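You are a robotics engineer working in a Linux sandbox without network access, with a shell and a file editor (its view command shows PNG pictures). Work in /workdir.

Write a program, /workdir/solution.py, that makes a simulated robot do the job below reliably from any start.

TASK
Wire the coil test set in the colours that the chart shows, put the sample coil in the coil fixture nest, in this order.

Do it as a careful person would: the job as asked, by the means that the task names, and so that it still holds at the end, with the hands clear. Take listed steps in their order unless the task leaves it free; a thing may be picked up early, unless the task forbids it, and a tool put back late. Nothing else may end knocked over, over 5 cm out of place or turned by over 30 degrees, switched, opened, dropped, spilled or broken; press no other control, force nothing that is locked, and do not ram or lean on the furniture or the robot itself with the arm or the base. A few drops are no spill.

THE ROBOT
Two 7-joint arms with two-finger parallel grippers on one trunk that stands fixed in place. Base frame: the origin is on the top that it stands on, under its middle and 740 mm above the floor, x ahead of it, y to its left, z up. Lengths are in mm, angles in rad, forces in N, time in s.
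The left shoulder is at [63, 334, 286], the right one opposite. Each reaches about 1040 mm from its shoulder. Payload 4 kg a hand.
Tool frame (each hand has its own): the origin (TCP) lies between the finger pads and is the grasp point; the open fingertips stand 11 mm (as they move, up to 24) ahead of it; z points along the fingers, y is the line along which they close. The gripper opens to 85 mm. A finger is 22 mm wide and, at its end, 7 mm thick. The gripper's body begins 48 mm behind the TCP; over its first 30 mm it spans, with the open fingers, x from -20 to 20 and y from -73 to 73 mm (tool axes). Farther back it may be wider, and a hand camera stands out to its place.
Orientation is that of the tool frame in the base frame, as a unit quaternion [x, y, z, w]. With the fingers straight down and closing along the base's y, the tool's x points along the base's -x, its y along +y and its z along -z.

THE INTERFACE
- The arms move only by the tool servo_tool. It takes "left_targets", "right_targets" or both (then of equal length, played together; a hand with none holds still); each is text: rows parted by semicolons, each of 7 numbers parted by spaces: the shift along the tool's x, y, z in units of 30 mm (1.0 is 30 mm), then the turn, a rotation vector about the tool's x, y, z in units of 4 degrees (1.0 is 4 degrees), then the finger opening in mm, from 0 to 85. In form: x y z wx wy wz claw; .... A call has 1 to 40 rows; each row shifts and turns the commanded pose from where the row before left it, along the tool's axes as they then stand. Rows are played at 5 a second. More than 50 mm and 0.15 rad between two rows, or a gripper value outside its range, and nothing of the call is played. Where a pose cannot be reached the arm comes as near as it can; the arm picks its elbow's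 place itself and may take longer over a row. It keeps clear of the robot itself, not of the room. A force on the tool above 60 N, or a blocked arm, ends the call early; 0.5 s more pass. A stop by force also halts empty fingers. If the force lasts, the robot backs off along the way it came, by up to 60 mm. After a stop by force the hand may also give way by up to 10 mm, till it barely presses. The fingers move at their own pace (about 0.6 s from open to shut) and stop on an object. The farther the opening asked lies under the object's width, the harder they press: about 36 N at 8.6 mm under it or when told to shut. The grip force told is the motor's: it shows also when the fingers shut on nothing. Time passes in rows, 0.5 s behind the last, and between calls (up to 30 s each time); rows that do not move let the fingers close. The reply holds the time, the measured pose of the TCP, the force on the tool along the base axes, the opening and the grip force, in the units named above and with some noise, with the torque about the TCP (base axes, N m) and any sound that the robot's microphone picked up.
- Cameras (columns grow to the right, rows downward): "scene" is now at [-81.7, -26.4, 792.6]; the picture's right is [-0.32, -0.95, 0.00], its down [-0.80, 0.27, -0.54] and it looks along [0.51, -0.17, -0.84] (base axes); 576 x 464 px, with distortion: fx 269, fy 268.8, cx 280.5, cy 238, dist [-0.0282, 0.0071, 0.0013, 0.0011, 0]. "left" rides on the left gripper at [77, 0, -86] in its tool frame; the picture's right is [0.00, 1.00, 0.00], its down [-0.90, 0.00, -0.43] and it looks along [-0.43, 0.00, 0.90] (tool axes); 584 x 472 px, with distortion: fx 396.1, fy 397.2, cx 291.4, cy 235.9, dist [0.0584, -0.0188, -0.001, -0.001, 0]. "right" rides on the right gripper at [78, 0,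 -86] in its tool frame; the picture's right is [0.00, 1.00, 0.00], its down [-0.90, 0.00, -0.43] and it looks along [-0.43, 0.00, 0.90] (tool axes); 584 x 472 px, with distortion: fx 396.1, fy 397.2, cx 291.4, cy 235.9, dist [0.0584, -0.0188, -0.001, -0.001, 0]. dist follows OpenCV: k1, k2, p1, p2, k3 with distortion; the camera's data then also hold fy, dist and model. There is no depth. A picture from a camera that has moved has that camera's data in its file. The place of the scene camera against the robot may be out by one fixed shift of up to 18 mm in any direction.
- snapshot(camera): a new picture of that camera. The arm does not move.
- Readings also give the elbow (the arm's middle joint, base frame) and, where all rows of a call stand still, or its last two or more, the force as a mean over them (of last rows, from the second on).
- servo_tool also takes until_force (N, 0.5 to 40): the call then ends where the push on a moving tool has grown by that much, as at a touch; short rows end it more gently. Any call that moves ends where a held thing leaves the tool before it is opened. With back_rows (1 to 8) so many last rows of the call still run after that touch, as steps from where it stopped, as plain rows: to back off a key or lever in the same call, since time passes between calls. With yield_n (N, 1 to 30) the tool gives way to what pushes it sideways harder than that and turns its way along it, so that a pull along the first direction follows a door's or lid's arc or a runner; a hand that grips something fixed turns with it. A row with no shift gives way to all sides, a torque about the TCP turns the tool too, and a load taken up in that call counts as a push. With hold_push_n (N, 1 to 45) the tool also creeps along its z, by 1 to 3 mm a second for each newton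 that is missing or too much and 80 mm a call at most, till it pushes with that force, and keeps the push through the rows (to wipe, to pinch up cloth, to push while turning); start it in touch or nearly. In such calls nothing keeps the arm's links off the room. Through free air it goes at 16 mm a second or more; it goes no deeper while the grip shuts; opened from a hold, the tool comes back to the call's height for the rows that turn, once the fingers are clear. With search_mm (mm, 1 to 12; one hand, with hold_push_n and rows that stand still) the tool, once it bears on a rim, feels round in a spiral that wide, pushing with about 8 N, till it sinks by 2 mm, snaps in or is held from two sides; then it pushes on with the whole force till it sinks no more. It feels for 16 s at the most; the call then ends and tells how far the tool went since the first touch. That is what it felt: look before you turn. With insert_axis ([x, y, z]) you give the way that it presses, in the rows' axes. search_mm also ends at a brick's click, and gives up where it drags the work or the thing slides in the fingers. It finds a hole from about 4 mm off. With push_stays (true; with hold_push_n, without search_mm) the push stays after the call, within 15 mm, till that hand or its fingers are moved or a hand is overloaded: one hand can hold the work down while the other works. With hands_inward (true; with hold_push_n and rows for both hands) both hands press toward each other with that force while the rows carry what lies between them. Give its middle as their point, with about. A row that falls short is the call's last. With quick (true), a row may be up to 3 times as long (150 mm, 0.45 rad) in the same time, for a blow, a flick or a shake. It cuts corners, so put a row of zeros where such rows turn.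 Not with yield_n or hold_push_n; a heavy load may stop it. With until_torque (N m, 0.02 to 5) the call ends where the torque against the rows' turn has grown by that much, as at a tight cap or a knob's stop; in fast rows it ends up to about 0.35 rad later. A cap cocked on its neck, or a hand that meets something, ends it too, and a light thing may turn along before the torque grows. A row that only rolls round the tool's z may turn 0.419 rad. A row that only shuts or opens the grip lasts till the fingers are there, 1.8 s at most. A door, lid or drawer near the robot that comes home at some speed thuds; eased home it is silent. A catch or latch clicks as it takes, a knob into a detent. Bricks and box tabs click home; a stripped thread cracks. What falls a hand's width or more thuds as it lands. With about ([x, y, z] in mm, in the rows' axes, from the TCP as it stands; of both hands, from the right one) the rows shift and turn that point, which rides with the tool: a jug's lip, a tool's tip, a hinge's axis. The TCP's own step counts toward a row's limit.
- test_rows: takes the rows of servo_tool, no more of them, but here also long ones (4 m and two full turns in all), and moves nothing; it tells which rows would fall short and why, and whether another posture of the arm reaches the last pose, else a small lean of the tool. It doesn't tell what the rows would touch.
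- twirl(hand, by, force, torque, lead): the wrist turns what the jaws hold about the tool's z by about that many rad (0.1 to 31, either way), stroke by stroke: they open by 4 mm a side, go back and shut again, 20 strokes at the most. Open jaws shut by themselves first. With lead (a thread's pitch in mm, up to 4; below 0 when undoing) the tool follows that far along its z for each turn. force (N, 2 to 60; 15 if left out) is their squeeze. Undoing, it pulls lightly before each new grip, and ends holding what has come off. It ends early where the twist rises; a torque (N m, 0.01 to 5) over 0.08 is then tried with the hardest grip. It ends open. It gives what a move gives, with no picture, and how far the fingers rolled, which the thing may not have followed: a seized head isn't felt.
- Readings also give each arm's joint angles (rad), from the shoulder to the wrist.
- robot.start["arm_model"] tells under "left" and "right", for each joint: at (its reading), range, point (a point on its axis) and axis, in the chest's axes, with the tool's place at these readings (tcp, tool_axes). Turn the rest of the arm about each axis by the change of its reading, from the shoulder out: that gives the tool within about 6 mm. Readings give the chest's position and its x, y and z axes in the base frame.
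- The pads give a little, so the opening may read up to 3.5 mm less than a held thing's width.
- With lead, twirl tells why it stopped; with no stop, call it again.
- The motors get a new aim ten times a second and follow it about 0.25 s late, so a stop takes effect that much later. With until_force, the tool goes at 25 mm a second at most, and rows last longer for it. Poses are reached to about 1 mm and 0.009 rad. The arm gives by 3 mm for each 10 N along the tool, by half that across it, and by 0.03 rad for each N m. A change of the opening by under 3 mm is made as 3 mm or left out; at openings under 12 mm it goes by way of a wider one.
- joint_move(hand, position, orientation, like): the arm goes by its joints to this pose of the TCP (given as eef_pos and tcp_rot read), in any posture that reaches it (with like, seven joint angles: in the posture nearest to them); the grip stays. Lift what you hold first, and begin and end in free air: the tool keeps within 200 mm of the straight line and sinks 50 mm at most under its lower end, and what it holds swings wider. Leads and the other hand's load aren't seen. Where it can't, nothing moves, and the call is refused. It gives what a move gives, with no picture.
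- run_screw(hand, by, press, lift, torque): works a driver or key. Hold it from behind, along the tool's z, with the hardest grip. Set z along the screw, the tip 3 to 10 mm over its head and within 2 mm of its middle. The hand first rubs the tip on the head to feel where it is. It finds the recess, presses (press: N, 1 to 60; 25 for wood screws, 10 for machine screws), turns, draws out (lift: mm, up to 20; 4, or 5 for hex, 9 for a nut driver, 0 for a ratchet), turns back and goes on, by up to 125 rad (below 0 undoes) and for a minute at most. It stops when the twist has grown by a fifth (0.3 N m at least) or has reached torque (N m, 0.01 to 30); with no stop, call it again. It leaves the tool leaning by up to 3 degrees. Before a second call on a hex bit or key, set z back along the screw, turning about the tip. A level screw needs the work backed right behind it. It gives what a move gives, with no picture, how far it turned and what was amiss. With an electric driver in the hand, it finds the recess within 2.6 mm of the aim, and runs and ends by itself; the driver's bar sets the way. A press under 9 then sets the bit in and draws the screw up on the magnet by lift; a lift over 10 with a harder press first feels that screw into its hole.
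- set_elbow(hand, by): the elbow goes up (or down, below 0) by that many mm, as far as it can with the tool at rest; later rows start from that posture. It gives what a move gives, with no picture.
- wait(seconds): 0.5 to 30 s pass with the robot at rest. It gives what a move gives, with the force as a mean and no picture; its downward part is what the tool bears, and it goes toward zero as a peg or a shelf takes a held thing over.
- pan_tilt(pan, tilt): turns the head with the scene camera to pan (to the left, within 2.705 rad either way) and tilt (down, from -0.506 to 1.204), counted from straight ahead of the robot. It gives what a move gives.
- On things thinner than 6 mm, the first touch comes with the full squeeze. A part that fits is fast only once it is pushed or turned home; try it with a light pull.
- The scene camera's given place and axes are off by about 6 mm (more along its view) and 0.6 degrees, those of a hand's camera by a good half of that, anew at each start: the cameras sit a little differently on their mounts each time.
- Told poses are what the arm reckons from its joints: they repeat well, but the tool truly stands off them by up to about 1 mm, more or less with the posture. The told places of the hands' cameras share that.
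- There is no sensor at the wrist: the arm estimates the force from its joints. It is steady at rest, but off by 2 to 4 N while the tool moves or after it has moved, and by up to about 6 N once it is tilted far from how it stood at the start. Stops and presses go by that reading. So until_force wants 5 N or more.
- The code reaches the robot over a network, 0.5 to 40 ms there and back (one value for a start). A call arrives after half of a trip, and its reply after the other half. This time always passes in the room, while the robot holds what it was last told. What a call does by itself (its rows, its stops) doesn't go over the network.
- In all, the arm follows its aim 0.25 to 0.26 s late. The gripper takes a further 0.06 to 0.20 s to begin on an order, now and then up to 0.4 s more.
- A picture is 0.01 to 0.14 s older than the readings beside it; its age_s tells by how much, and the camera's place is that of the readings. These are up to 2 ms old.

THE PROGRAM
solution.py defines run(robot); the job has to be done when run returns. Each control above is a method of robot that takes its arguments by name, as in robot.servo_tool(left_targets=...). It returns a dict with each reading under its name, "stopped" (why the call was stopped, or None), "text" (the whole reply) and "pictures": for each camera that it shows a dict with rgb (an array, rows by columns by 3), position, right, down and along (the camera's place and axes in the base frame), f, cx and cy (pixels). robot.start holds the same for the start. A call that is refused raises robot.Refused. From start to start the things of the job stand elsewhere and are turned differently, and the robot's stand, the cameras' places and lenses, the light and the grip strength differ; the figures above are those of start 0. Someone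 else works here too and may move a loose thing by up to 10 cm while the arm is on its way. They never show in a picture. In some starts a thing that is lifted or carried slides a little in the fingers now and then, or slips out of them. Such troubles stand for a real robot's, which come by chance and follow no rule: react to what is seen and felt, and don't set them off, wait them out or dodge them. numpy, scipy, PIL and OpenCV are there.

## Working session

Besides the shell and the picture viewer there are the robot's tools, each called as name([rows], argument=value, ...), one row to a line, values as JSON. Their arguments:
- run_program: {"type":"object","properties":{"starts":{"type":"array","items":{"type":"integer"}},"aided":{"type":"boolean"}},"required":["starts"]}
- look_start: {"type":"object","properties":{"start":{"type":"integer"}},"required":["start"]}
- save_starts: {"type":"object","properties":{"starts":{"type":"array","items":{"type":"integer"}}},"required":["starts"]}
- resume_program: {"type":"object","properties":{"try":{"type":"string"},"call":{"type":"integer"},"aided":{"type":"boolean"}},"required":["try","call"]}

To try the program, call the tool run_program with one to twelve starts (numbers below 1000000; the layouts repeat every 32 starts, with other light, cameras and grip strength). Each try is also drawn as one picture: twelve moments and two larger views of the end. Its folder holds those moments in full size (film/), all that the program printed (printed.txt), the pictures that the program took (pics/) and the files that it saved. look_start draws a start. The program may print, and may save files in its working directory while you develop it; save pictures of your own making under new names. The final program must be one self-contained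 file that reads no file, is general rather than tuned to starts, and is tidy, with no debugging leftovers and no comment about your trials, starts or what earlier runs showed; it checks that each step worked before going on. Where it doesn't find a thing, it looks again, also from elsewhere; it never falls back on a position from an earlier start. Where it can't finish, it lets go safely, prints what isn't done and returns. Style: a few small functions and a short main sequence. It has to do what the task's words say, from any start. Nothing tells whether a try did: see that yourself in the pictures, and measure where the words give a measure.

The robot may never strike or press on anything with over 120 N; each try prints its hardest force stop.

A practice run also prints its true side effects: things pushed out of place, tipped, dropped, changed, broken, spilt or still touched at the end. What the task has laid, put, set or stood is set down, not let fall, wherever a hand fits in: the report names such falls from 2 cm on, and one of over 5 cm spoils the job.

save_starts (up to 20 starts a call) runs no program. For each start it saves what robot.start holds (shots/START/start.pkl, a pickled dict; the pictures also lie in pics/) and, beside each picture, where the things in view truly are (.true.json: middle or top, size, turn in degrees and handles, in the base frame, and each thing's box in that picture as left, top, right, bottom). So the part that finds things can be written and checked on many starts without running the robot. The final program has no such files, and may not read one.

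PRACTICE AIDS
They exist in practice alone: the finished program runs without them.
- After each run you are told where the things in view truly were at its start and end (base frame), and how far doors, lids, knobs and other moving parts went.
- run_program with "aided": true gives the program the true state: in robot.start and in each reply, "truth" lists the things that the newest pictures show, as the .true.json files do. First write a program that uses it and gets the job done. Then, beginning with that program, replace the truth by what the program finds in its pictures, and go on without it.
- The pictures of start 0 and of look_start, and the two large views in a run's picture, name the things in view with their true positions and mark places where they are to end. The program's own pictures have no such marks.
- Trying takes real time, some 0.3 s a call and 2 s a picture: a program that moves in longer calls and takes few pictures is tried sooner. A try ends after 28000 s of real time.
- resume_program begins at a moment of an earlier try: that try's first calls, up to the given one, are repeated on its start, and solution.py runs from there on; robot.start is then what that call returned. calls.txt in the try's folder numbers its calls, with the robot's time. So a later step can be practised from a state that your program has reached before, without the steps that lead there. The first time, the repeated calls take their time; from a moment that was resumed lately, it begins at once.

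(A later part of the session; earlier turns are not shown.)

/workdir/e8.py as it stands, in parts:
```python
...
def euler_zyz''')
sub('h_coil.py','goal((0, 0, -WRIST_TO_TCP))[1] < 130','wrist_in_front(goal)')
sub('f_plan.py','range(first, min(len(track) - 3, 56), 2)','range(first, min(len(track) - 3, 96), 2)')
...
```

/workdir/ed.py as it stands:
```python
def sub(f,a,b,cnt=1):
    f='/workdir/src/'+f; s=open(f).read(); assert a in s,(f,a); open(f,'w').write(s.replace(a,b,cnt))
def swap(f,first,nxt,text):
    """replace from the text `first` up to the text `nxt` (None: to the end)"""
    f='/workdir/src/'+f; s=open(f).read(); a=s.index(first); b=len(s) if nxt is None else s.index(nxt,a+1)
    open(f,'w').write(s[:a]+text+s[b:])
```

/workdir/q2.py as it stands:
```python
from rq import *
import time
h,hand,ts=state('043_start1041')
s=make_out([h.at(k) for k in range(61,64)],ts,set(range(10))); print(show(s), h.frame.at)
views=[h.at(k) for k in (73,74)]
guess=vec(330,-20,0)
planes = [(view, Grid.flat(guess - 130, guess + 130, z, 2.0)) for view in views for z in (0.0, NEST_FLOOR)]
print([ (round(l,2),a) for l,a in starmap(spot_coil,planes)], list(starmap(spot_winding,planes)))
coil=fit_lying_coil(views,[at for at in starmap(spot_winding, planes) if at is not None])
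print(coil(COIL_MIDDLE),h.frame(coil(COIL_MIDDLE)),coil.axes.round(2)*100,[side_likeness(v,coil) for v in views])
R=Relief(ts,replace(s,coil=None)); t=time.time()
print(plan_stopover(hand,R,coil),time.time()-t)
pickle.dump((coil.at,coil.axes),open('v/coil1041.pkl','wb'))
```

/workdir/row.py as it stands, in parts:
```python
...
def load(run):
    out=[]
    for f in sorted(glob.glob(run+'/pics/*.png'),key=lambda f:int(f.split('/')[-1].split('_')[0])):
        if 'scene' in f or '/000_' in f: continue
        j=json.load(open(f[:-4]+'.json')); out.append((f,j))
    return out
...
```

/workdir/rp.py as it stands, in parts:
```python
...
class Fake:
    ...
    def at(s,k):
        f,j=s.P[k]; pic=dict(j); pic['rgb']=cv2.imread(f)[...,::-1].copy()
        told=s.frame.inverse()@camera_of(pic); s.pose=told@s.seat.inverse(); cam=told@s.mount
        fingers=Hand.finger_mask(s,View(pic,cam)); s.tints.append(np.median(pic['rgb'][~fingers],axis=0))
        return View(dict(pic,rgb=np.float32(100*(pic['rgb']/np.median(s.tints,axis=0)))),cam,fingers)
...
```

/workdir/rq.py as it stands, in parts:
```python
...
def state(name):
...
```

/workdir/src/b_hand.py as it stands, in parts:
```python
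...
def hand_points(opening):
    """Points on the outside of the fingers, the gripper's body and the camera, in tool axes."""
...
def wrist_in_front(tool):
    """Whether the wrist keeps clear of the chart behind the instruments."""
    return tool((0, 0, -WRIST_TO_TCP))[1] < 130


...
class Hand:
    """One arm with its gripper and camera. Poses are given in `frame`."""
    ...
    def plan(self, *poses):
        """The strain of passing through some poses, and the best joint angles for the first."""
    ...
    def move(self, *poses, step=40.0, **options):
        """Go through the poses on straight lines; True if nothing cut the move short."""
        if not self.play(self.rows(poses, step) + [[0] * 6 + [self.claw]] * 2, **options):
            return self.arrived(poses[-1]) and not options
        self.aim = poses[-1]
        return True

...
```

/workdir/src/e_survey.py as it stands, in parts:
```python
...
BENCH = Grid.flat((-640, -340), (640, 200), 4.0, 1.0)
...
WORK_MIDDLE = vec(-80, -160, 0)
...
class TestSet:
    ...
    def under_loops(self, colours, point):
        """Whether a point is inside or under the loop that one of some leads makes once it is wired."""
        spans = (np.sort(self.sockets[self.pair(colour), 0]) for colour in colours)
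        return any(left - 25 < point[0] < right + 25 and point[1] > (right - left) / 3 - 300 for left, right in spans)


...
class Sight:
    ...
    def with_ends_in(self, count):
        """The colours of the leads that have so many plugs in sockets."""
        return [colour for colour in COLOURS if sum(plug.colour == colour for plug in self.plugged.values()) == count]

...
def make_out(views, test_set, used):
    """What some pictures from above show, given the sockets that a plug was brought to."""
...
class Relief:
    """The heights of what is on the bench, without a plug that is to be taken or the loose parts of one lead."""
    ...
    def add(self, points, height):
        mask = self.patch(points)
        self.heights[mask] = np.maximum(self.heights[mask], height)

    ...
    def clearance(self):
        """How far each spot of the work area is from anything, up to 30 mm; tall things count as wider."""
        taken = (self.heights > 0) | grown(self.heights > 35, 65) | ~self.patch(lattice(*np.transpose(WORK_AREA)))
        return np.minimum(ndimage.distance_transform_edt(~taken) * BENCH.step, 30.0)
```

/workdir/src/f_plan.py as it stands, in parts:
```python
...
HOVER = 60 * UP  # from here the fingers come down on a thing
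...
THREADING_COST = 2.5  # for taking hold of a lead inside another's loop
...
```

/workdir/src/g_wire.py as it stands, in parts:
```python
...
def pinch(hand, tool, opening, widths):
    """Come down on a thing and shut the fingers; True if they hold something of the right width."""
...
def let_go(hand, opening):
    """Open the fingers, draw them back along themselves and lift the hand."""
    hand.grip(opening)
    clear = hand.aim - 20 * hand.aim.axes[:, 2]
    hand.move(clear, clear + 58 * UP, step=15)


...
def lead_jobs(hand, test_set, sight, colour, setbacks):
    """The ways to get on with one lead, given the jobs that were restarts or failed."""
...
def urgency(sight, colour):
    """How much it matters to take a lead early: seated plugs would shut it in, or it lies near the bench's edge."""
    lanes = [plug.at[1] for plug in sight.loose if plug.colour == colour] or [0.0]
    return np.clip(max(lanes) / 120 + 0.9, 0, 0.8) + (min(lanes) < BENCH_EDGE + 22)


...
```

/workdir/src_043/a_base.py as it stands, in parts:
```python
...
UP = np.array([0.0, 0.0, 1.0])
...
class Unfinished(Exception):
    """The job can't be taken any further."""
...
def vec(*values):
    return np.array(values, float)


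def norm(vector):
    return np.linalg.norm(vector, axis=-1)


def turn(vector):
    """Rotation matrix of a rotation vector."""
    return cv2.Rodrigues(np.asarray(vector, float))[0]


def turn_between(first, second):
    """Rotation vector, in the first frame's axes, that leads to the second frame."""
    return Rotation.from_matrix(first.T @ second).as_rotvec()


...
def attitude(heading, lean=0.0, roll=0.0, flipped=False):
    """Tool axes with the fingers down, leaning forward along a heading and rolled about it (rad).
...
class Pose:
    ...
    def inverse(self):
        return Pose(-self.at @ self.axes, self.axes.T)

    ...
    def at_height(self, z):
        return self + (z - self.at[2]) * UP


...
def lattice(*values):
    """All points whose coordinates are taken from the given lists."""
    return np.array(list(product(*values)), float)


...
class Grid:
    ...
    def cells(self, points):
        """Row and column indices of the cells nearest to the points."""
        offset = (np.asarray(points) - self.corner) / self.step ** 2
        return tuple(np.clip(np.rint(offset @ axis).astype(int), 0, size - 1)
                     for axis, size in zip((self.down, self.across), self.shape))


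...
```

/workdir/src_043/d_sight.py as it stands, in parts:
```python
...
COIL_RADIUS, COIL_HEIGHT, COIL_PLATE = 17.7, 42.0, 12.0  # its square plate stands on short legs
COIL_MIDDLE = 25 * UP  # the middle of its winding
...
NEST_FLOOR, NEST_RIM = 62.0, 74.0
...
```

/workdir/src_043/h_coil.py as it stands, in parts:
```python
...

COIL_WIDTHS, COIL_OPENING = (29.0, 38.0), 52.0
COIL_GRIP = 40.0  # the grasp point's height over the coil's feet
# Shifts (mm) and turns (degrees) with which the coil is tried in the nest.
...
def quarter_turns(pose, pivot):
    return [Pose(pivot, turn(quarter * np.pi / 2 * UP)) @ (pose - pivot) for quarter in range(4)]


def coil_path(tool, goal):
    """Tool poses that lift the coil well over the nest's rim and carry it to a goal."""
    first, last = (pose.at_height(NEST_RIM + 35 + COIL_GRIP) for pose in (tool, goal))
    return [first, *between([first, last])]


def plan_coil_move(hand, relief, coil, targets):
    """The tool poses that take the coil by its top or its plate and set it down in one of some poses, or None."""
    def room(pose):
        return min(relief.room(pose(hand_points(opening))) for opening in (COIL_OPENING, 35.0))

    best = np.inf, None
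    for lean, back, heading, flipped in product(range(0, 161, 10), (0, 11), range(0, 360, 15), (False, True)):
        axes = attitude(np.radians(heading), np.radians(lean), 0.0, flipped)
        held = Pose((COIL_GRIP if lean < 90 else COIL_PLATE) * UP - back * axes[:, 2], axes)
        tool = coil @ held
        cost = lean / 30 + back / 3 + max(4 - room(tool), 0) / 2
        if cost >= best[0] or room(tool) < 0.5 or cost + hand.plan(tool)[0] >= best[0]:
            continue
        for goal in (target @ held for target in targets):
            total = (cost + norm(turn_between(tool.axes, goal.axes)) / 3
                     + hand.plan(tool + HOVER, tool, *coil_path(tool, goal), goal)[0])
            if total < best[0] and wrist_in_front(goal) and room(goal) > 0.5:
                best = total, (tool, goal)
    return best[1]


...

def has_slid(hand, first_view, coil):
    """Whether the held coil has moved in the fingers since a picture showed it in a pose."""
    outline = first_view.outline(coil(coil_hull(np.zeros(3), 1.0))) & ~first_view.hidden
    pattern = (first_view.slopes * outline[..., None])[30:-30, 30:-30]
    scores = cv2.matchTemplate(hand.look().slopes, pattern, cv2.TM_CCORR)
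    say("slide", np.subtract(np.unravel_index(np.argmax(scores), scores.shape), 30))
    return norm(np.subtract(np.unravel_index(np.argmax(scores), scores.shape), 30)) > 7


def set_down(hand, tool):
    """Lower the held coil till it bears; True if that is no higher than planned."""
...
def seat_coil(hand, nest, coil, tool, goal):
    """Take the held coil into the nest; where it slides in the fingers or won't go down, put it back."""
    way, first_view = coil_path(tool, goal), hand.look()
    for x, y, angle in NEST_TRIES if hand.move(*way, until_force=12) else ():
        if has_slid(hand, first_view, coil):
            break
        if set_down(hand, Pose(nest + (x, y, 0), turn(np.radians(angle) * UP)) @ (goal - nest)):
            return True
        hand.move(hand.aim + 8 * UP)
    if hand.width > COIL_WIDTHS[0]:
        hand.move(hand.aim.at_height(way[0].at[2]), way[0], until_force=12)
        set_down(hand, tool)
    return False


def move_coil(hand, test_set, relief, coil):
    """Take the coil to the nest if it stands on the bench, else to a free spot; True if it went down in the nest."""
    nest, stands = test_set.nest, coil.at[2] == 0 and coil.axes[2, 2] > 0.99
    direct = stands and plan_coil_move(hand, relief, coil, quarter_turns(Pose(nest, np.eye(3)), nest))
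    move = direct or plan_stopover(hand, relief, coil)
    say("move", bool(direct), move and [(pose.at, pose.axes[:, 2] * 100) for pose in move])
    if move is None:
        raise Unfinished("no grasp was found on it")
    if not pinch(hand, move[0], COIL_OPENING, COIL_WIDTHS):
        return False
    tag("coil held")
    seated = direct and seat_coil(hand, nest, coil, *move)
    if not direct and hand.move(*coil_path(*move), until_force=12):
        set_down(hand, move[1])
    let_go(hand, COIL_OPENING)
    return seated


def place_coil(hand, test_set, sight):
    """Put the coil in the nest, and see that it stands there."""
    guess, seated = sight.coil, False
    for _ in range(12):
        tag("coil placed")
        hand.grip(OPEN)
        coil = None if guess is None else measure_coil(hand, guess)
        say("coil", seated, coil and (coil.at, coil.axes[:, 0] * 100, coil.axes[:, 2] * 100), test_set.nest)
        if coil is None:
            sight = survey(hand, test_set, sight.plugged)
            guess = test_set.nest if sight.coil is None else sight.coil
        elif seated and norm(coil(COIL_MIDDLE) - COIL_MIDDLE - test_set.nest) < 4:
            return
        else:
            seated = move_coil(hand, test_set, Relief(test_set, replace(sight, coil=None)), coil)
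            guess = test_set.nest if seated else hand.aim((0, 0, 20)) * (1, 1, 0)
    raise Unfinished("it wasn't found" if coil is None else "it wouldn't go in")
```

```bash
cd /workdir && python3 - <<'EOF'
from ed import *
sub('h_coil.py','''COIL_WIDTHS, COIL_OPENING = (29.0, 38.0), 52.0
''','''COIL_WIDTH = 35.0
COIL_LEAST = 29.0  # fingers that shut farther than this don't hold it
COIL_SPARE = 17.0  # the fingers open so much wider than it
''')
swap('h_coil.py','def plan_coil_move','def has_slid','''def coil_holds():
    """Ways to hold the coil, by its top, its plate or end to end: cost, the tool in the coil's axes, and width."""
    for lean, back, heading, flipped in product(range(0, 161, 10), (0, 11), range(0, 360, 15), (False, True)):
        axes = attitude(np.radians(heading), np.radians(lean), 0.0, flipped)
        height = COIL_GRIP if lean < 90 else COIL_PLATE
        yield lean / 30 + back / 3, Pose(height * UP - back * axes[:, 2], axes), COIL_WIDTH
    for back, heading, flipped in product((0, 6), range(0, 360, 15), (False, True)):
        axes = attitude(np.radians(heading), 0.0, np.pi / 2, flipped)
        yield 6 + back / 3, Pose(COIL_HEIGHT / 2 * UP - back * axes[:, 2], axes), COIL_HEIGHT


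def plan_coil_move(hand, relief, coil, targets):
    """The tool poses that take the coil and set it down in one of some poses, and the width held; or None."""
    def room(pose, width):
        return min(relief.room(pose(hand_points(opening))) for opening in (width + COIL_SPARE, width))

    best = np.inf, None
    for cost, held, width in coil_holds():
        tool = coil @ held
        cost += max(4 - room(tool, width), 0) / 2
        if cost >= best[0] or room(tool, width) < 0.5 or cost + hand.plan(tool)[0] >= best[0]:
            continue
        for goal in (target @ held for target in targets):
            total = (cost + norm(turn_between(tool.axes, goal.axes)) / 3
                     + hand.plan(tool + HOVER, tool, *coil_path(tool, goal), goal)[0])
            if total < best[0] and wrist_in_front(goal) and room(goal, width) > 0.5:
                best = total, (tool, goal, width)
    return best[1]


def plan_stopover(hand, relief, coil):
    """A move that stands the coil on a free spot, or else lays it there so that it can be stood up; or None."""
    middle, free = coil(COIL_MIDDLE), relief.clearance()
    place = vec(middle[0], middle[1], NEST_FLOOR if middle[2] > NEST_FLOOR else 0)
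    spots = sorted(lattice(range(-400, 401, 40), range(-240, -59, 40), (0,)),
                   key=lambda spot: norm(spot - place) + 0.8 * norm(spot - WORK_MIDDLE) - 30 * free[BENCH.cells(spot)])
    upright = [pose for spot in spots[:3] for pose in quarter_turns(Pose(spot, np.eye(3)), spot)]
    lying = (pose for spot in spots[:3] for pose in quarter_turns(coil + (spot - place), spot))
    detours = (plan_coil_move(hand, relief, coil, [pose])
               for pose in lying if plan_coil_move(hand, relief, pose, upright))
    return plan_coil_move(hand, relief, coil, upright) or next(filter(None, detours), None)


''')
sub('h_coil.py','if hand.width > COIL_WIDTHS[0]:','if hand.width > COIL_LEAST:')
swap('h_coil.py','''    say("move", bool(direct)''','def place_coil','''    say("move", bool(direct), move and [(pose.at, pose.axes[:, 2] * 100) for pose in move[:2]], move and move[2])
    if move is None:
        raise Unfinished("no grasp was found on it")
    tool, goal, width = move
    if not pinch(hand, tool, width + COIL_SPARE, (COIL_LEAST, width + 3)):
        return False
    tag("coil held")
    seated = direct and seat_coil(hand, nest, coil, tool, goal)
    if not direct and hand.move(*coil_path(tool, goal), until_force=12):
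        set_down(hand, goal)
    let_go(hand, width + COIL_SPARE)
    return seated


''')
EOF
grep -n "COIL_WIDTHS\|COIL_OPENING" src/*.py; time python3 q2.py
```

```text
 | in 0123456789 | coil [341. -22.   0.] [512. -99.   0.]
[(np.float64(-0.15), array([295.,  32.,   0.])), (0.0, None), (np.float64(0.25), array([375.,  23.,   0.])), (np.float64(-0.14), array([363.,  -9.,  62.]))] [array([382.6,  54.4,   0. ]), None, array([382.8,  63.2,   0. ]), None]
[380.3  51.5  18. ] [892.2 -46.9  18. ] [[   0.  -96.   28.]
 [   0.   28.   96.]
 [-100.    0.    0.]] [np.float64(0.6434653793816922), np.float64(1.1952922110330895)]
None 8.922455787658691
real	0m20.497s
user	0m13.182s
sys	0m0.359s
```

```bash
cd /workdir && cat > q6.py <<'EOF'
from rq import *
h,hand,ts=state('043_start1041')
s=make_out([h.at(k) for k in range(61,64)],ts,set(range(10)))
pickle.dump((hand.side,hand.frame,ts,s),open('v/s1041.pkl','wb'))
coil=Pose(*pickle.load(open('v/coil1041.pkl','rb')))
R=Relief(ts,replace(s,coil=None))
print(hand.shoulder, ts.cases)
for cost,held,width in coil_holds():
    tool=coil@held
    if tool.axes[2,2]<-0.1 and tool.axes[0,2]>0.3 and width==42:
        print(round(cost,1),tool.at,tool.axes[:,2]*100,tool.axes[:,0]*100,[round(R.room(tool(hand_points(o))),1) for o in (width,width+17)],hand.plan(tool)[0],hand.plan(tool+HOVER,tool)[0],hand.plan(tool.at_height(149))[0], wrist_in_front(tool))
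EOF
python3 q6.py
```

```text
[  59.9 -330.   285.9] (array([-403.3,   -0.5,    0. ]), array([280.8, 400. ,  64. ]))
6.0 [379.2  47.6  18. ] [ 92.7 -27.  -25.9] [-24.7   7.7 -96.6] [np.float64(-120.7), np.float64(-120.7)] 1.0681701528577732 1.0681701528577732 0.01929901749459262 False
6.0 [379.2  47.6  18. ] [ 92.7 -27.  -25.9] [24.7 -7.7 96.6] [np.float64(-64.8), np.float64(-64.8)] 1.0681701528577732 1.0681701528577732 0.01929901749459262 False
6.0 [379.2  47.6  18. ] [ 83.2 -24.1 -50. ] [-47.9  14.4 -86.6] [np.float64(-92.2), np.float64(-92.2)] 0.40878245816489944 0.40878245816489944 0.0 True
6.0 [379.2  47.6  18. ] [ 83.2 -24.1 -50. ] [ 47.9 -14.4  86.6] [np.float64(-40.3), np.float64(-40.3)] 0.40878245816489944 0.40878245816489944 0.0 True
6.0 [379.2  47.6  18. ] [ 68.  -19.6 -70.7] [-67.8  20.1 -70.7] [np.float64(-60.8), np.float64(-60.8)] 0.3972977048803362 0.3972977048803362 0.006198282251342301 True
6.0 [379.2  47.6  18. ] [ 68.  -19.6 -70.7] [ 67.8 -20.1  70.7] [np.float64(-16.4), np.float64(-16.4)] 0.3972977048803362 0.3972977048803362 0.006198282251342301 True
6.0 [379.2  47.6  18. ] [ 48.1 -13.7 -86.6] [-83.1  24.5 -50. ] [np.float64(-28.6), np.float64(-28.6)] inf inf inf True
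6.0 [379.2  47.6  18. ] [ 48.1 -13.7 -86.6] [ 83.1 -24.5  50. ] [np.float64(-6.9), np.float64(-4.3)] inf inf inf True
8.0 [373.6  49.3  19.5] [ 92.7 -27.  -25.9] [-24.7   7.7 -96.6] [np.float64(-119.1), np.float64(-119.1)] 0.9633461485262214 0.9633461485262214 0.01243719442958524 False
8.0 [373.6  49.3  19.5] [ 92.7 -27.  -25.9] [24.7 -7.7 96.6] [np.float64(-63.3), np.float64(-63.3)] 0.9633461485262214 0.9633461485262214 0.01243719442958524 False
8.0 [374.2  49.1  21. ] [ 83.2 -24.1 -50. ] [-47.9  14.4 -86.6] [np.float64(-89.2), np.float64(-89.2)] 0.3464674702432015 0.3464674702432015 0.0 True
8.0 [374.2  49.1  21. ] [ 83.2 -24.1 -50. ] [ 47.9 -14.4  86.6] [np.float64(-37.3), np.float64(-37.3)] 0.3464674702432015 0.3464674702432015 0.0 True
8.0 [375.1  48.8  22.2] [ 68.  -19.6 -70.7] [-67.8  20.1 -70.7] [np.float64(-56.6), np.float64(-56.6)] 0.3199831473021541 0.3199831473021541 0.0012024894539941955 True
8.0 [375.1  48.8  22.2] [ 68.  -19.6 -70.7] [ 67.8 -20.1  70.7] [np.float64(-12.1), np.float64(-12.1)] 0.3199831473021541 0.3199831473021541 0.0012024894539941955 True
8.0 [376.3  48.5  23.2] [ 48.1 -13.7 -86.6] [-83.1  24.5 -50. ] [np.float64(-23.4), np.float64(-23.4)] inf inf inf True
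8.0 [376.3  48.5  23.2] [ 48.1 -13.7 -86.6] [ 83.1 -24.5  50. ] [np.float64(-1.7), np.float64(0.9)] inf inf inf True
```

```bash
cd /workdir && python3 - <<'EOF'
from ed import *
sub('h_coil.py','product((0, 6), range(0, 360, 15), (False, True))','product((0, 7, 14), range(0, 360, 5), (False, True))')
EOF
cat > q7.py <<'EOF'
from rq import *
import time
side,frame,ts,s=pickle.load(open('v/s1041.pkl','rb'))
class Rb: start=pickle.load(open('shots/1041/start.pkl','rb'))
hand=Hand(Rb,side,frame)
R=Relief(ts,replace(s,coil=None))
coil=Pose(*pickle.load(open('v/coil1041.pkl','rb')))
def chain(coil,verbose=False):
    out=[]
    for n in range(3):
        if coil.axes[2,2]>0.99: return out+['stands']
        mv=plan_stopover(hand,R,coil)
        if mv is None: return out+['NONE']
        if verbose: print([(p.at,p.axes[:,2]*100) for p in mv[:2]],mv[2])
        coil=mv[1]@mv[0].inverse()@coil; out.append(int(mv[2]))
    return out
if len(sys.argv)==1: t=time.time(); print(chain(coil,True),time.time()-t)
else:
  rng=np.random.default_rng(int(sys.argv[1]))
  for n in range(40):
    x,y,hd=rng.uniform(230,460),rng.uniform(-250,60),rng.uniform(0,2*np.pi)
    if y>-30 and x<310: continue
    c=Pose(vec(x,y,18),turn(hd*UP)@turn((0,np.pi/2,0)))@Pose(-COIL_MIDDLE,np.eye(3))
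    t=time.time(); print(int(x),int(y),int(np.degrees(hd)),chain(c),round(time.time()-t),flush=True)
EOF
python3 q7.py; wc -l scan/log*; ls scan | wc -l
```

```text
[(array([370.5,  50.1,  28.7]), array([ 61.8, -17.7, -76.6])), (array([321.4, -89.8,  28.7]), array([ 17.7,  61.8, -76.6]))] 42.0
[(array([302. , -74.7,  28.4]), array([ 32.4,  -9.5, -94.1])), (array([ 262. , -114.7,   28.4]), array([ 32.4,  -9.5, -94.1]))] 35.0
[(array([ 257.5, -113.4,   25.2]), array([ 73.3, -21.4, -64.6])), (array([ 120. , -127.1,   48.4]), array([  0. ,  64.3, -76.6]))] 35.0
[42, 35, 35] 5.9537882804870605
  174 scan/log0.txt
  190 scan/log1.txt
  364 total
26
```

```bash
cd /workdir && cat > q8.py <<'EOF'
"""old and new order on the cached surveys"""
from rq import *
import time
class Rb: start=pickle.load(open('shots/1041/start.pkl','rb'))
files=sorted(glob.glob('scan/*.pkl'))[::-1][int(sys.argv[1])::2]
for f in files:
    dst=f.replace('scan/','scan/jobs/')
    if os.path.exists(dst): continue
    side,frame,mount,ts,out=pickle.load(open(f,'rb')); hand=Hand(Rb,side,frame); res=[]; seen=set()
    for a,b,s in out:
        key=tuple(sorted(s.plugged))
        if s.with_ends_in(1) or len(s.with_ends_in(0))<2 or key in seen: continue
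        seen.add(key); t=time.time()
        jobs={c:lead_jobs(hand,ts,s,c,[]) for c in s.with_ends_in(0)}
        res.append((a,s,jobs,time.time()-t))
    pickle.dump((ts,res),open(dst,'wb')); print(f,[round(r[3]) for r in res],flush=True)
EOF
mkdir -p scan/jobs; sleep 420; ls scan | wc -l
```

```text
51
```

```bash
cd /workdir && pgrep -f sc.py; (OMP_NUM_THREADS=1 python3 q8.py 0 > scan/j0.txt 2>&1 &) ; (OMP_NUM_THREADS=1 python3 q8.py 1 > scan/j1.txt 2>&1 &); python3 - <<'EOF'
import re,numpy as np
name=None
for l in open('scan/log0.txt').readlines()+open('scan/log1.txt').readlines():
    if not l.startswith(' '):
        name=l.strip(); 
        if 'fail' in l: print(l)
        continue
    m=re.match(r'\s+(\S+) in(\d+) coil (\S+) (None|\[.*?\]) wind (\[.*\]) old',l)
    like=float(m[3]); at=None if m[4]=='None' else np.array(m[4][1:-1].split(),float)
    wind=[np.array(w.replace(',',' ').split(),float) for w in re.findall(r'array\(\[(.*?)\]\)',m[5])]
    far=[w for w in wind if at is None or np.linalg.norm(w-at)>30]
    if far or like<0.55 or at[0]<200: print(name,m[1],m[2],like,at,far)
EOF
```

```text
039_start1026 v11-16 0 0.39 [-255. -103.] []
039_start1026 v18-23 1 0.43 [-260. -128.] []
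039_start1026 v25-30 2 0.43 [-260. -128.] []
039_start1026 v32-37 3 0.07 [ -32. -189.] []
039_start1026 v39-44 4 0.0 None []
039_start1026 v46-56 4 0.0 None []
039_start1026 v58-63 5 0.0 None []
039_start1026 v65-70 6 0.0 None []
039_start1026 v72-77 7 0.0 None []
039_start1026 v79-84 8 0.0 None []
039_start1026 v86-91 9 0.0 None []
039_start1026 v93-96 10 0.0 None []
039_start1026 v104-107 10 0.0 None []
039_start1026 v109-114 10 0.0 None []
031_start1016 v33-36 3 0.02 [ 198. -193.] []
031_start1016 v45-48 4 0.07 [ 198. -193.] []
030_start1008 v23-26 1 0.45 [ 142. -190.] []
030_start1008 v35-38 2 0.4 [ 140. -189.] []
030_start1008 v47-50 3 0.39 [ 139. -187.] []
030_start1010 v11-16 0 0.19 [-317. -191.] []
030_start1010 v18-23 1 0.22 [-320. -189.] []
030_start1010 v25-30 2 0.26 [-320. -194.] []
030_start1010 v32-37 3 0.22 [-320. -195.] []
030_start1010 v39-44 4 0.26 [-317. -194.] []
030_start1010 v46-49 5 0.31 [-317. -191.] []
030_start1010 v51-56 6 0.23 [-317. -191.] []
030_start1010 v58-63 6 0.45 [  22. -151.] []
030_start1010 v65-73 6 0.44 [  24. -149.] []
030_start1010 v75-80 7 0.03 [  91. -165.] []
030_start1010 v82-87 8 0.0 None []
030_start1010 v89-94 9 0.04 [-489.   83.] []
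030_start1010 v96-101 10 0.0 None []
043_start1042 v11-16 0 0.16 [-327. -191.] []
043_start1042 v18-23 1 0.21 [-325. -191.] []
043_start1042 v25-30 2 0.16 [-328. -191.] []
043_start1042 v32-35 3 0.22 [-327. -189.] []
043_start1042 v37-40 4 0.24 [-327. -192.] []
043_start1042 v42-45 5 0.18 [-325. -194.] []
043_start1042 v47-50 6 0.23 [-327. -191.] []
043_start1042 v52-55 7 0.41 [ -12. -181.] []
043_start1042 v57-63 7 0.4 [ -10. -181.] []
043_start1042 v65-68 7 0.39 [   6. -140.] []
043_start1042 v70-76 7 0.39 [   6. -137.] []
043_start1042 v78-81 7 0.4 [   9. -143.] []
043_start1042 v83-86 7 0.4 [   6. -137.] []
043_start1042 v88-94 7 0.4 [   6. -137.] []
043_start1042 v96-99 7 0.39 [   4. -137.] []
043_start1042 v101-104 7 0.39 [   4. -137.] []
043_start1042 v106-109 7 0.4 [   4. -137.] []
043_start1042 v111-117 7 0.39 [   7. -143.] []
043_start1042 v119-122 7 0.4 [   7. -143.] []
043_start1042 v124-127 7 0.4 [   7. -143.] []
043_start1042 v129-132 7 0.4 [   4. -137.] []
043_start1042 v134-137 7 0.39 [   7. -143.] []
043_start1042 v139-145 7 0.42 [   4. -137.] []
043_start1042 v147-150 7 0.46 [   3. -179.] []
043_start1042 v152-155 7 0.44 [   2. -179.] []
043_start1042 v157-160 7 0.45 [   2. -179.] []
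043_start1042 v162-165 7 0.45 [   2. -179.] []
043_start1042 v167-173 7 0.45 [   2. -179.] []
043_start1042 v175-178 7 0.45 [  -1. -182.] []
043_start1042 v180-183 7 0.45 [   2. -179.] []
043_start1042 v185-188 7 0.43 [   2. -179.] []
043_start1042 v190-193 7 0.44 [   2. -185.] []
043_start1042 v195-198 7 0.45 [   2. -179.] []
043_start1042 v200-206 7 0.44 [   2. -182.] []
031_start1013 v23-28 2 0.53 [325.  -1.] []
031_start1013 v30-35 3 0.54 [325.  -3.] []
031_start1013 v37-42 4 0.54 [325.  -1.] []
031_start1013 v59-69 4 0.53 [325.  -1.] []
031_start1013 v71-81 5 0.54 [325.  -1.] []
031_start1013 v104-107 9 0.53 [325.  -1.] []
031_start1013 v109-112 9 0.53 [325.  -1.] []
031_start1013 v114-117 10 0.53 [325.  -3.] []
```

```bash
cd /workdir && cat > q9.py <<'EOF'
from rq import *
def order_of(ts,s,jobs,mode,slope=0.15):
    wired=s.with_ends_in(2)
    def cost(job,earlier):
        thr=not job.restart and ts.under_loops([*wired,*earlier],job.plug.at)
        if mode=='old': return job.cost if job.restart else job.cost*0.75**len(earlier)+THREADING_COST*thr
        return (job.cost-job.passing)*(1+slope*len(earlier))+job.passing*0.75**len(earlier)+THREADING_COST*thr
    def trouble(order): return sum(min(cost(j,order[:k]) for j in jobs[c])+k*urgency(s,c) for k,c in enumerate(order))
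    o=min(permutations(jobs),key=trouble); return o,min(jobs[o[0]],key=lambda j:cost(j,()))
if __name__=='__main__':
  n=d=0
  for f in sorted(glob.glob('scan/jobs/*.pkl')):
    ts,res=pickle.load(open(f,'rb'))
    for a,s,jobs,t in res:
        (o,j),(o2,j2)=order_of(ts,s,jobs,'old'),order_of(ts,s,jobs,'new'); n+=1
        if o[0]!=o2[0] or any(k in f for k in sys.argv[1:]):
            d+=o[0]!=o2[0]
            print(f[10:-4],a,'old',' '.join(c[:3] for c in o),'%.1f'%j.cost,'| new',' '.join(c[:3] for c in o2),'%.1f'%j2.cost,'R'*j2.restart)
            print('      ','  '.join(c[:3]+' u%.1f '%urgency(s,c)+','.join('(%d,%d)%.1f/%.1f'%(*j.plug.at[:2],j.cost,j.cost-j.passing) for j in jobs[c][1:]) for c in jobs))
  print(n,d)
EOF
sleep 300; cat scan/j0.txt scan/j1.txt | wc -l;  head -5 scan/j0.txt; python3 q9.py 1039 1040
```

```text
32
scan/043_start1054.pkl [6, 3, 4, 3]
scan/043_start1045.pkl [6, 6, 10, 5]
scan/043_start1042.pkl [6, 4, 3, 5]
scan/043_start1040.pkl [4, 4, 4, 5]
scan/043_start1038.pkl [3, 3, 3, 3]
031_start1016 11 old blu gre yel bla red 0.3 | new bla red gre yel blu 1.3 
       red u0.0 (-328,-252)2.3/2.3,(196,-233)0.9/0.9  yel u0.0 (-276,-152)0.6/0.6,(252,-168)0.0/0.0  gre u0.4 (-187,-54)0.8/0.0,(329,-156)0.1/0.1  blu u0.6 (-304,-38)3.0/3.0,(222,-50)0.3/0.3  bla u0.0 (-322,-195)2.8/2.8,(207,-200)1.3/1.3
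031_start1017 21 old yel gre bla red 0.2 | new gre yel bla red 0.4 
       red u0.0 (-239,-187)1.7/0.3,(282,-230)1.9/1.9  yel u0.0 (-402,-186)0.2/0.2,(124,-153)1.1/0.0  gre u0.0 (-308,-118)0.4/0.4,(218,-148)0.6/0.6  bla u0.0 (-338,-238)0.6/0.6,(181,-188)3.0/3.0
031_start1018 28 old yel gre bla red 0.1 | new gre bla red yel 3.0 
       red u0.0 (-382,-217)1.8/1.8,(144,-248)0.9/0.9  yel u0.0 (-279,-169)1.9/0.2,(244,-218)0.1/0.1  gre u0.6 (-306,-154)3.0/0.2,(202,-38)3.0/3.0  bla u0.3 (-423,-86)2.2/2.2,(100,-66)1.2/0.9
031_start1019 31 old gre bla red 0.1 | new red bla gre 1.7 
       red u0.0 (-324,-240)1.7/1.7,(201,-230)0.9/0.9  gre u0.1 (-251,-102)0.1/0.1,(274,-156)0.1/0.1  bla u0.0 (-271,-189)1.7/1.7,(256,-195)1.3/1.3
031_start1019 41 old bla red 1.3 | new red bla 1.7 
       red u0.0 (-325,-240)1.7/1.7,(202,-230)1.3/1.3  bla u0.0 (-271,-189)1.7/1.7,(254,-196)1.3/1.3
031_start1020 11 old yel blu gre red bla 0.2 | new bla yel blu red gre 1.3 
       red u0.0 (-208,-244)1.0/1.0,(310,-178)0.9/0.9  yel u0.0 (-329,-148)1.2/1.2,(199,-149)0.2/0.2  gre u0.0 (-253,-122)0.2/0.2,(272,-117)0.0/0.0  blu u0.5 (-393,-78)1.5/1.5,(132,-46)0.5/0.5  bla u0.0 (-345,-181)2.8/2.8,(170,-244)1.3/1.3
031_start1020 21 old blu gre red bla 0.5 | new bla blu red gre 1.3 
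       red u0.0 (-209,-244)1.0/1.0,(312,-180)0.9/0.9  gre u0.0 (-253,-122)0.2/0.2,(272,-116)0.0/0.0  blu u0.5 (-393,-78)1.5/1.5,(133,-48)0.5/0.5  bla u0.0 (-346,-182)2.8/2.8,(170,-244)1.3/1.3
031_start1020 31 old gre red bla 0.0 | new bla red gre 2.8 
       red u0.0 (-209,-244)1.0/1.0,(312,-178)0.9/0.9  gre u0.0 (-253,-122)0.2/0.2,(272,-117)0.0/0.0  bla u0.0 (-344,-181)2.8/2.8,(169,-240)1.4/1.4
031_start1020 41 old red bla 0.9 | new bla red 2.8 
       red u0.0 (-209,-244)1.0/1.0,(311,-179)0.9/0.9  bla u0.0 (-344,-181)2.8/2.8,(173,-241)1.4/1.4
031_start1021 11 old gre blu yel red bla 0.0 | new bla red gre yel blu 1.3 
       red u0.0 (-237,-248)2.5/1.2,(282,-144)0.9/0.9  yel u0.0 (-321,-216)1.2/1.2,(191,-152)0.5/0.2  gre u0.0 (-339,-124)1.0/1.0,(189,-108)0.0/0.0  blu u0.3 (-307,-78)0.3/0.3,(222,-66)0.0/0.0  bla u0.0 (-275,-183)1.7/1.7,(243,-208)1.3/1.3
031_start1021 46 old red bla 0.9 | new bla red 1.4 
       red u0.0 (-235,-244)1.2/1.2,(284,-168)0.9/0.9  bla u0.0 (-273,-179)1.7/1.7,(247,-209)1.4/1.3
031_start1022 21 old red gre blu bla 0.6 | new gre blu bla red 0.6 
       red u0.5 (-416,-169)0.6/0.6,(94,-50)0.9/0.3  gre u0.0 (-297,-102)2.0/0.4,(226,-114)0.6/0.6  blu u0.4 (-324,-86)3.0/0.6,(200,-58)0.8/0.8  bla u0.0 (-264,-201)0.6/0.6,(262,-224)1.6/1.6
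031_start1023 11 old red yel blu gre bla 0.8 | new yel red bla blu gre 1.3 
       red u0.7 (-227,-28)3.0/3.0,(260,-148)0.8/0.8  yel u0.6 (-420,-32)3.0/3.0,(105,-44)1.3/1.3  gre u0.0 (-235,-104)1.0/0.0,(280,-214)0.1/0.1  blu u0.2 (-374,-100)1.2/1.2,(154,-86)0.3/0.3  bla u0.0 (-391,-207)2.2/2.2,(135,-199)2.3/1.0
031_start1023 31 old blu gre bla 0.3 | new bla blu gre 2.2 
       gre u0.0 (-234,-105)0.1/0.1,(280,-214)0.1/0.1  blu u0.2 (-372,-100)1.1/1.1,(152,-86)0.3/0.3  bla u0.0 (-392,-211)2.2/2.2,(139,-197)2.3/1.0
031_start1023 41 old gre bla 0.2 | new bla gre 2.2 
       gre u0.0 (282,-214)0.2/0.2,(-236,-106)0.2/0.2  bla u0.0 (-392,-209)2.2/2.2,(133,-185)2.3/1.0
039_start1024 26 old blu yel bla red 0.0 | new yel blu bla red 0.2 
       red u0.0 (-209,-214)2.3/1.0,(318,-222)1.2/1.2  yel u0.5 (-219,-54)0.9/0.2,(298,-136)0.2/0.2  blu u0.4 (-299,-56)0.2/0.2,(224,-102)0.0/0.0  bla u0.0 (-334,-203)2.8/2.8,(191,-196)1.6/1.3
039_start1024 36 old yel bla red 0.2 | new bla yel red 2.8 
       red u0.0 (-208,-214)1.9/1.0,(318,-222)1.2/1.2  yel u0.2 (-224,-79)0.2/0.2,(298,-136)0.2/0.2  bla u0.0 (-334,-203)2.8/2.8,(191,-196)1.3/1.3
039_start1026 25 old bla gre yel red 1.3 | new gre bla red yel 3.0 
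       red u0.0 (-304,-254)1.4/1.4,(219,-221)1.1/1.1  yel u0.0 (270,-146)0.2/0.2,(-255,-168)0.4/0.4  gre u0.7 (-287,-22)3.0/3.0,(240,-32)3.0/3.0  bla u0.3 (-257,-128)1.4/1.4,(255,-73)1.3/1.3
039_start1026 65 old yel red 0.2 | new red yel 0.9 
       red u0.0 (-288,-175)3.0/1.4,(219,-220)0.9/0.9  yel u0.0 (-258,-168)2.2/1.6,(270,-146)0.2/0.2
039_start1027 11 old gre blu yel bla red 0.0 | new yel blu gre bla red 0.2 
       red u0.0 (-319,-242)1.6/1.6,(206,-222)0.9/0.9  yel u0.0 (-367,-150)1.4/1.4,(156,-150)0.2/0.2  gre u0.7 (-214,-121)0.0/0.0,(303,-19)1.2/1.2  blu u0.4 (-377,-64)0.9/0.9,(148,-72)0.5/0.0  bla u0.0 (-332,-199)2.1/2.1,(198,-180)1.3/1.3
039_start1027 21 old blu yel bla red 1.0 | new yel bla red blu 1.5 
       red u0.0 (-320,-242)1.6/1.6,(206,-222)0.9/0.9  yel u0.0 (-369,-151)1.5/1.5,(156,-150)3.0/0.8  blu u0.4 (-379,-64)1.0/1.0,(142,-124)0.7/0.0  bla u0.0 (-334,-201)2.8/2.8,(192,-182)1.3/1.3
039_start1028 27 old bla red gre blu 1.6 | new blu gre bla red 0.7 
       red u0.0 (81,-209)0.3/0.3  gre u0.0 (-342,-157)0.4/0.4,(186,-130)0.6/0.6  blu u0.7 (293,-30)2.0/2.0,(-232,-68)0.7/0.7  bla u0.7 (309,-67)1.6/1.6,(-212,-25)3.0/3.0
039_start1029 21 old red yel gre bla 0.9 | new gre yel bla red 1.3 
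       red u0.0 (-273,-246)1.2/1.2,(254,-254)0.9/0.9  yel u0.0 (-223,-131)1.6/0.3,(304,-128)1.3/1.3  gre u0.0 (-349,-120)1.3/1.3,(179,-118)0.4/0.0  bla u0.0 (-210,-185)1.3/1.3,(316,-210)1.3/1.3
039_start1029 41 old gre bla 0.0 | new bla gre 1.4 
       gre u0.0 (-350,-120)3.0/3.0,(180,-118)0.0/0.0  bla u0.0 (316,-210)1.4/1.4,(-211,-185)3.0/3.0
039_start1030 11 old gre blu yel bla red 0.1 | new red gre blu bla yel 0.9 
       red u0.0 (-374,-254)2.8/2.8,(154,-248)0.9/0.9  yel u0.0 (-226,-136)0.2/0.2,(302,-154)0.2/0.2  gre u0.5 (-245,-58)0.1/0.1,(282,-49)0.7/0.7  blu u0.2 (-237,-100)0.1/0.1,(291,-80)0.1/0.1  bla u0.0 (-237,-177)1.4/1.4,(290,-197)1.3/1.3
039_start1030 65 old blu yel bla red 0.1 | new red blu bla yel 2.5 
       red u0.0 (-371,-254)2.5/2.5,(150,-250)1.2/1.2  yel u0.0 (-221,-117)3.0/0.2,(302,-154)0.2/0.2  blu u0.2 (-234,-99)3.0/0.1,(292,-80)0.1/0.1  bla u0.0 (279,-196)1.3/1.3,(-221,-135)3.0/1.3
039_start1030 75 old yel bla red 0.2 | new red bla yel 2.5 
       red u0.0 (-371,-254)2.5/2.5,(150,-250)1.2/1.2  yel u0.0 (-221,-116)3.0/0.2,(302,-154)0.2/0.2  bla u0.0 (279,-196)1.3/1.3,(-222,-135)3.0/1.3
039_start1030 85 old bla red 1.3 | new red bla 2.8 
       red u0.0 (-371,-254)2.8/2.8,(150,-250)1.2/1.2  bla u0.0 (-223,-134)1.3/1.3,(279,-196)1.3/1.3
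039_start1032 11 old yel bla gre blu red 0.5 | new bla yel gre blu red 1.3 
       red u0.0 (-248,-224)1.2/1.2,(280,-190)0.9/0.9  yel u0.4 (-408,-148)2.0/2.0,(113,-55)0.5/0.2  gre u0.0 (-317,-176)0.9/0.9,(198,-130)0.0/0.0  blu u0.6 (-309,-34)3.0/3.0,(216,-44)1.5/1.5  bla u0.4 (-413,-63)2.8/2.8,(98,-172)1.3/1.3
039_start1033 11 old yel blu gre bla red 0.2 | new bla yel blu red gre 2.6 
       red u0.2 (-204,-86)1.4/0.9,(320,-101)1.2/1.2  yel u0.0 (-298,-172)0.7/0.7,(227,-238)0.2/0.2  gre u0.0 (-291,-138)1.8/0.5,(236,-135)0.0/0.0  blu u0.6 (-334,-37)3.0/3.0,(190,-42)1.5/1.5  bla u0.5 (-408,-147)3.0/3.0,(109,-54)2.6/1.3
039_start1033 21 old gre blu bla red 0.0 | new bla blu red gre 2.6 
       red u0.2 (-203,-86)1.3/0.9,(320,-101)1.2/1.2  gre u0.0 (-291,-138)2.2/0.5,(236,-135)0.0/0.0  blu u0.6 (-334,-36)3.0/3.0,(191,-44)1.5/1.5  bla u0.5 (-408,-147)3.0/3.0,(109,-54)2.6/1.3
039_start1034 11 old gre blu yel bla red 0.7 | new red gre bla blu yel 0.9 
       red u0.0 (-435,-164)3.0/3.0,(88,-232)0.9/0.9  yel u0.0 (-252,-166)1.8/0.4,(276,-178)0.2/0.2  gre u0.5 (112,-46)0.7/0.4,(-416,-68)1.4/1.4  blu u0.5 (-290,-100)0.2/0.2,(236,-50)0.6/0.6  bla u0.0 (-325,-206)1.9/1.9,(201,-207)1.3/1.3
039_start1034 26 old blu yel bla red 0.2 | new red bla blu yel 3.0 
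       red u0.0 (-432,-164)3.0/3.0,(89,-235)1.4/1.4  yel u0.0 (-250,-164)1.8/0.4,(276,-179)0.2/0.2  blu u0.5 (-288,-98)0.2/0.2,(234,-50)0.6/0.6  bla u0.0 (-323,-204)1.8/1.8,(201,-207)1.3/1.3
039_start1034 36 old yel bla red 0.2 | new bla red yel 1.8 
       red u0.0 (-437,-164)3.0/3.0,(84,-218)1.3/1.3  yel u0.0 (-249,-166)1.8/0.4,(276,-179)0.2/0.2  bla u0.0 (-323,-204)1.8/1.8,(202,-206)1.3/1.3
039_start1044 11 old gre blu yel red bla 0.0 | new red bla gre yel blu 1.0 
       red u0.8 (-188,-10)3.0/3.0,(318,-146)1.0/1.0  yel u0.0 (-282,-159)0.7/0.7,(243,-155)0.4/0.0  gre u0.0 (-280,-110)3.0/0.5,(246,-112)0.0/0.0  blu u0.6 (-262,-62)0.2/0.2,(262,-32)3.0/3.0  bla u0.4 (-393,-102)3.0/3.0,(129,-56)2.7/2.0
039_start1044 36 old yel red bla 0.7 | new red bla yel 1.0 
       red u0.6 (-166,-37)1.0/1.0,(275,-140)3.0/3.0  yel u0.0 (-283,-159)0.7/0.7,(243,-156)3.0/0.0  bla u0.3 (-398,-104)3.0/3.0,(125,-71)1.4/1.4
039_start1044 46 old red bla 1.0 | new bla red 3.0 
       red u0.6 (-164,-34)3.0/3.0,(276,-136)1.0/1.0  bla u0.3 (-396,-103)3.0/3.0,(128,-70)1.4/1.4
043_start1035 21 old gre red blu bla 0.0 | new red gre blu bla 0.9 
       red u0.0 (-332,-238)1.7/1.7,(194,-218)0.9/0.9  gre u0.0 (-412,-142)1.7/1.7,(112,-116)0.0/0.0  blu u0.7 (-274,-27)3.0/3.0,(252,-22)3.0/3.0  bla u0.0 (-282,-191)1.7/1.7,(248,-188)1.3/1.3
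043_start1035 31 old red blu bla 0.9 | new blu red bla 3.0 
       red u0.0 (-331,-236)1.7/1.7,(194,-219)0.9/0.9  blu u0.7 (-274,-26)3.0/3.0,(252,-22)3.0/3.0  bla u0.0 (-283,-190)1.7/1.7,(242,-188)1.3/1.3
043_start1036 21 old gre blu bla red 1.1 | new bla gre blu red 1.3 
       red u0.0 (-213,-241)0.9/0.9,(300,-120)1.2/1.2  gre u0.7 (-255,-26)3.0/3.0,(272,-42)1.1/1.1  blu u0.2 (-249,-90)0.1/0.1,(276,-80)0.0/0.0  bla u0.0 (-331,-210)2.8/2.8,(168,-196)1.3/1.3
043_start1037 26 old yel blu bla red 0.0 | new bla red yel blu 1.8 
       red u0.0 (-210,-228)1.0/1.0,(316,-196)0.9/0.9  yel u0.0 (-273,-154)0.4/0.4,(253,-149)0.0/0.0  blu u0.0 (-139,-204)0.8/0.0,(216,-103)0.0/0.0  bla u0.0 (-294,-209)1.8/1.8,(228,-213)2.6/1.2
043_start1038 41 old bla red 1.2 | new red bla 3.0 
       red u0.0 (-402,-128)3.0/3.0,(103,-252)1.4/1.4  bla u0.0 (-251,-186)2.8/1.5,(266,-221)1.2/1.2
043_start1039 11 old bla gre blu yel red 1.3 | new bla yel gre blu red 1.3 
       red u0.0 (-228,-244)2.3/1.0,(294,-166)0.9/0.9  yel u0.0 (-317,-240)0.9/0.9,(202,-160)0.2/0.2  gre u0.0 (-427,-130)1.9/1.9,(100,-106)0.0/0.0  blu u0.7 (-448,-34)2.5/2.5,(79,-26)3.0/3.0  bla u0.3 (-388,-68)2.0/2.0,(112,-202)1.3/1.3
043_start1039 21 old gre yel blu red 0.0 | new yel gre blu red 0.2 
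       red u0.0 (-228,-244)2.3/1.0,(294,-166)0.9/0.9  yel u0.0 (-319,-240)1.0/1.0,(202,-160)0.2/0.2  gre u0.0 (-421,-154)2.1/2.1,(100,-106)0.0/0.0  blu u0.7 (-449,-34)2.1/2.1,(79,-25)3.0/3.0
043_start1039 31 old yel blu red 0.5 | new blu yel red 3.0 
       red u0.0 (-228,-244)2.3/1.0,(294,-166)0.9/0.9  yel u0.0 (-318,-240)1.0/1.0,(202,-160)0.5/0.2  blu u0.7 (-448,-34)3.0/3.0,(78,-25)3.0/3.0
043_start1039 41 old blu red 2.5 | new blu red 2.5 
       red u0.0 (-228,-244)1.0/1.0,(294,-166)0.9/0.9  blu u0.7 (-448,-34)2.5/2.5,(81,-24)3.0/3.0
043_start1040 11 old blu gre yel red bla 0.1 | new bla yel blu red gre 1.3 
       red u0.0 (-227,-251)1.2/1.2,(300,-248)0.9/0.9  yel u0.0 (-278,-160)0.5/0.5,(242,-184)0.0/0.0  gre u0.1 (-222,-120)1.6/0.1,(305,-93)0.0/0.0  blu u0.8 (-172,-60)0.1/0.1,(351,11)0.4/0.4  bla u0.0 (-374,-137)2.8/2.8,(142,-204)1.3/1.3
043_start1040 21 old gre yel red bla 0.0 | new yel bla red gre 0.5 
       red u0.0 (-228,-251)1.2/1.2,(298,-248)0.9/0.9  yel u0.0 (-278,-160)0.5/0.5,(244,-184)0.1/0.1  gre u0.1 (-222,-122)1.6/0.1,(304,-94)0.0/0.0  bla u0.0 (-374,-137)2.8/2.8,(138,-206)1.3/1.3
043_start1040 31 old yel red bla 0.5 | new yel bla red 0.5 
       red u0.0 (-228,-251)1.2/1.2,(300,-248)0.9/0.9  yel u0.0 (-279,-160)0.5/0.5,(242,-184)0.0/0.0  bla u0.0 (-374,-137)2.8/2.8,(139,-206)2.6/2.6
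043_start1040 41 old red bla 0.9 | new bla red 3.0 
       red u0.0 (-227,-251)1.2/1.2,(300,-248)0.9/0.9  bla u0.0 (-376,-137)3.0/3.0,(142,-216)3.0/3.0
043_start1041 11 old yel gre blu bla red 0.0 | new gre yel bla blu red 1.6 
       red u0.0 (-240,-224)1.2/1.2,(288,-218)0.9/0.9  yel u0.8 (-195,-8)3.0/3.0,(306,-101)0.0/0.0  gre u0.7 (-368,-119)1.6/1.6,(154,-28)3.0/3.0  blu u0.3 (-292,-80)0.3/0.3,(228,-74)0.0/0.0  bla u0.0 (-276,-189)1.7/1.7,(248,-183)1.2/1.2
043_start1041 21 old blu gre bla red 0.0 | new gre bla blu red 1.6 
       red u0.0 (-239,-226)1.2/1.2,(288,-218)0.9/0.9  gre u0.7 (-368,-119)1.6/1.6,(153,-29)3.0/3.0  blu u0.3 (-294,-80)0.3/0.3,(227,-74)0.0/0.0  bla u0.0 (-276,-189)1.7/1.7,(250,-183)1.2/1.2
043_start1042 25 old gre blu bla red 0.1 | new bla gre blu red 1.3 
       red u0.0 (-208,-244)1.0/1.0,(320,-256)0.9/0.9  gre u0.5 (-210,-105)0.1/0.1,(312,-46)1.1/1.1  blu u0.3 (-296,-76)0.3/0.3,(223,-98)0.0/0.0  bla u0.0 (-334,-200)2.8/2.8,(192,-205)1.3/1.3
043_start1042 37 old blu bla red 0.0 | new bla blu red 2.8 
       red u0.0 (-208,-245)1.0/1.0,(320,-256)0.9/0.9  blu u0.3 (-298,-76)0.3/0.3,(224,-96)0.0/0.0  bla u0.0 (-333,-200)2.8/2.8,(192,-205)1.3/1.3
043_start1043 11 old blu bla gre yel red 1.5 | new bla red yel blu gre 1.3 
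       red u0.0 (-418,-164)3.0/3.0,(101,-246)0.9/0.9  yel u0.0 (-305,-220)0.6/0.6,(218,-206)0.2/0.2  gre u0.0 (-298,-166)3.0/0.4,(230,-162)0.0/0.0  blu u0.7 (-389,-26)3.0/3.0,(137,-38)1.5/1.5  bla u0.4 (-241,-99)1.3/1.3,(285,-57)1.7/1.7
043_start1043 31 old gre yel red 0.1 | new yel red gre 0.6 
       red u0.0 (-418,-162)3.0/3.0,(99,-250)0.9/0.9  yel u0.0 (-305,-219)0.6/0.6,(218,-206)0.4/0.4  gre u0.0 (-298,-165)3.0/0.4,(231,-160)0.1/0.1
043_start1045 11 old blu gre yel bla red 0.0 | new red bla yel blu gre 1.0 
       red u0.0 (-338,-235)2.2/2.2,(188,-226)1.0/1.0  yel u0.0 (-319,-152)1.5/1.2,(202,-150)1.9/0.3  gre u0.0 (-239,-134)0.2/0.2,(281,-212)0.0/0.0  blu u0.2 (-344,-84)1.2/1.2,(182,-92)0.0/0.0  bla u0.0 (-315,-181)3.0/2.0,(204,-173)3.0/1.4
043_start1045 21 old gre yel bla red 0.0 | new yel bla red gre 1.5 
       red u0.0 (-340,-234)2.2/2.2,(188,-226)1.0/1.0  yel u0.0 (-319,-152)1.5/1.2,(202,-151)3.0/0.3  gre u0.0 (-240,-134)0.2/0.2,(280,-212)0.0/0.0  bla u0.0 (-317,-181)3.0/2.1,(205,-173)3.0/1.4
043_start1054 25 old red gre blu bla 0.6 | new gre blu bla red 0.6 
       red u0.5 (-438,-169)0.6/0.6,(70,-50)0.9/0.3  gre u0.0 (-318,-102)2.0/0.4,(202,-115)0.6/0.6  blu u0.4 (-346,-86)3.0/0.6,(176,-58)0.8/0.8  bla u0.0 (-285,-201)0.6/0.6,(245,-222)1.6/1.6
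128 56
```

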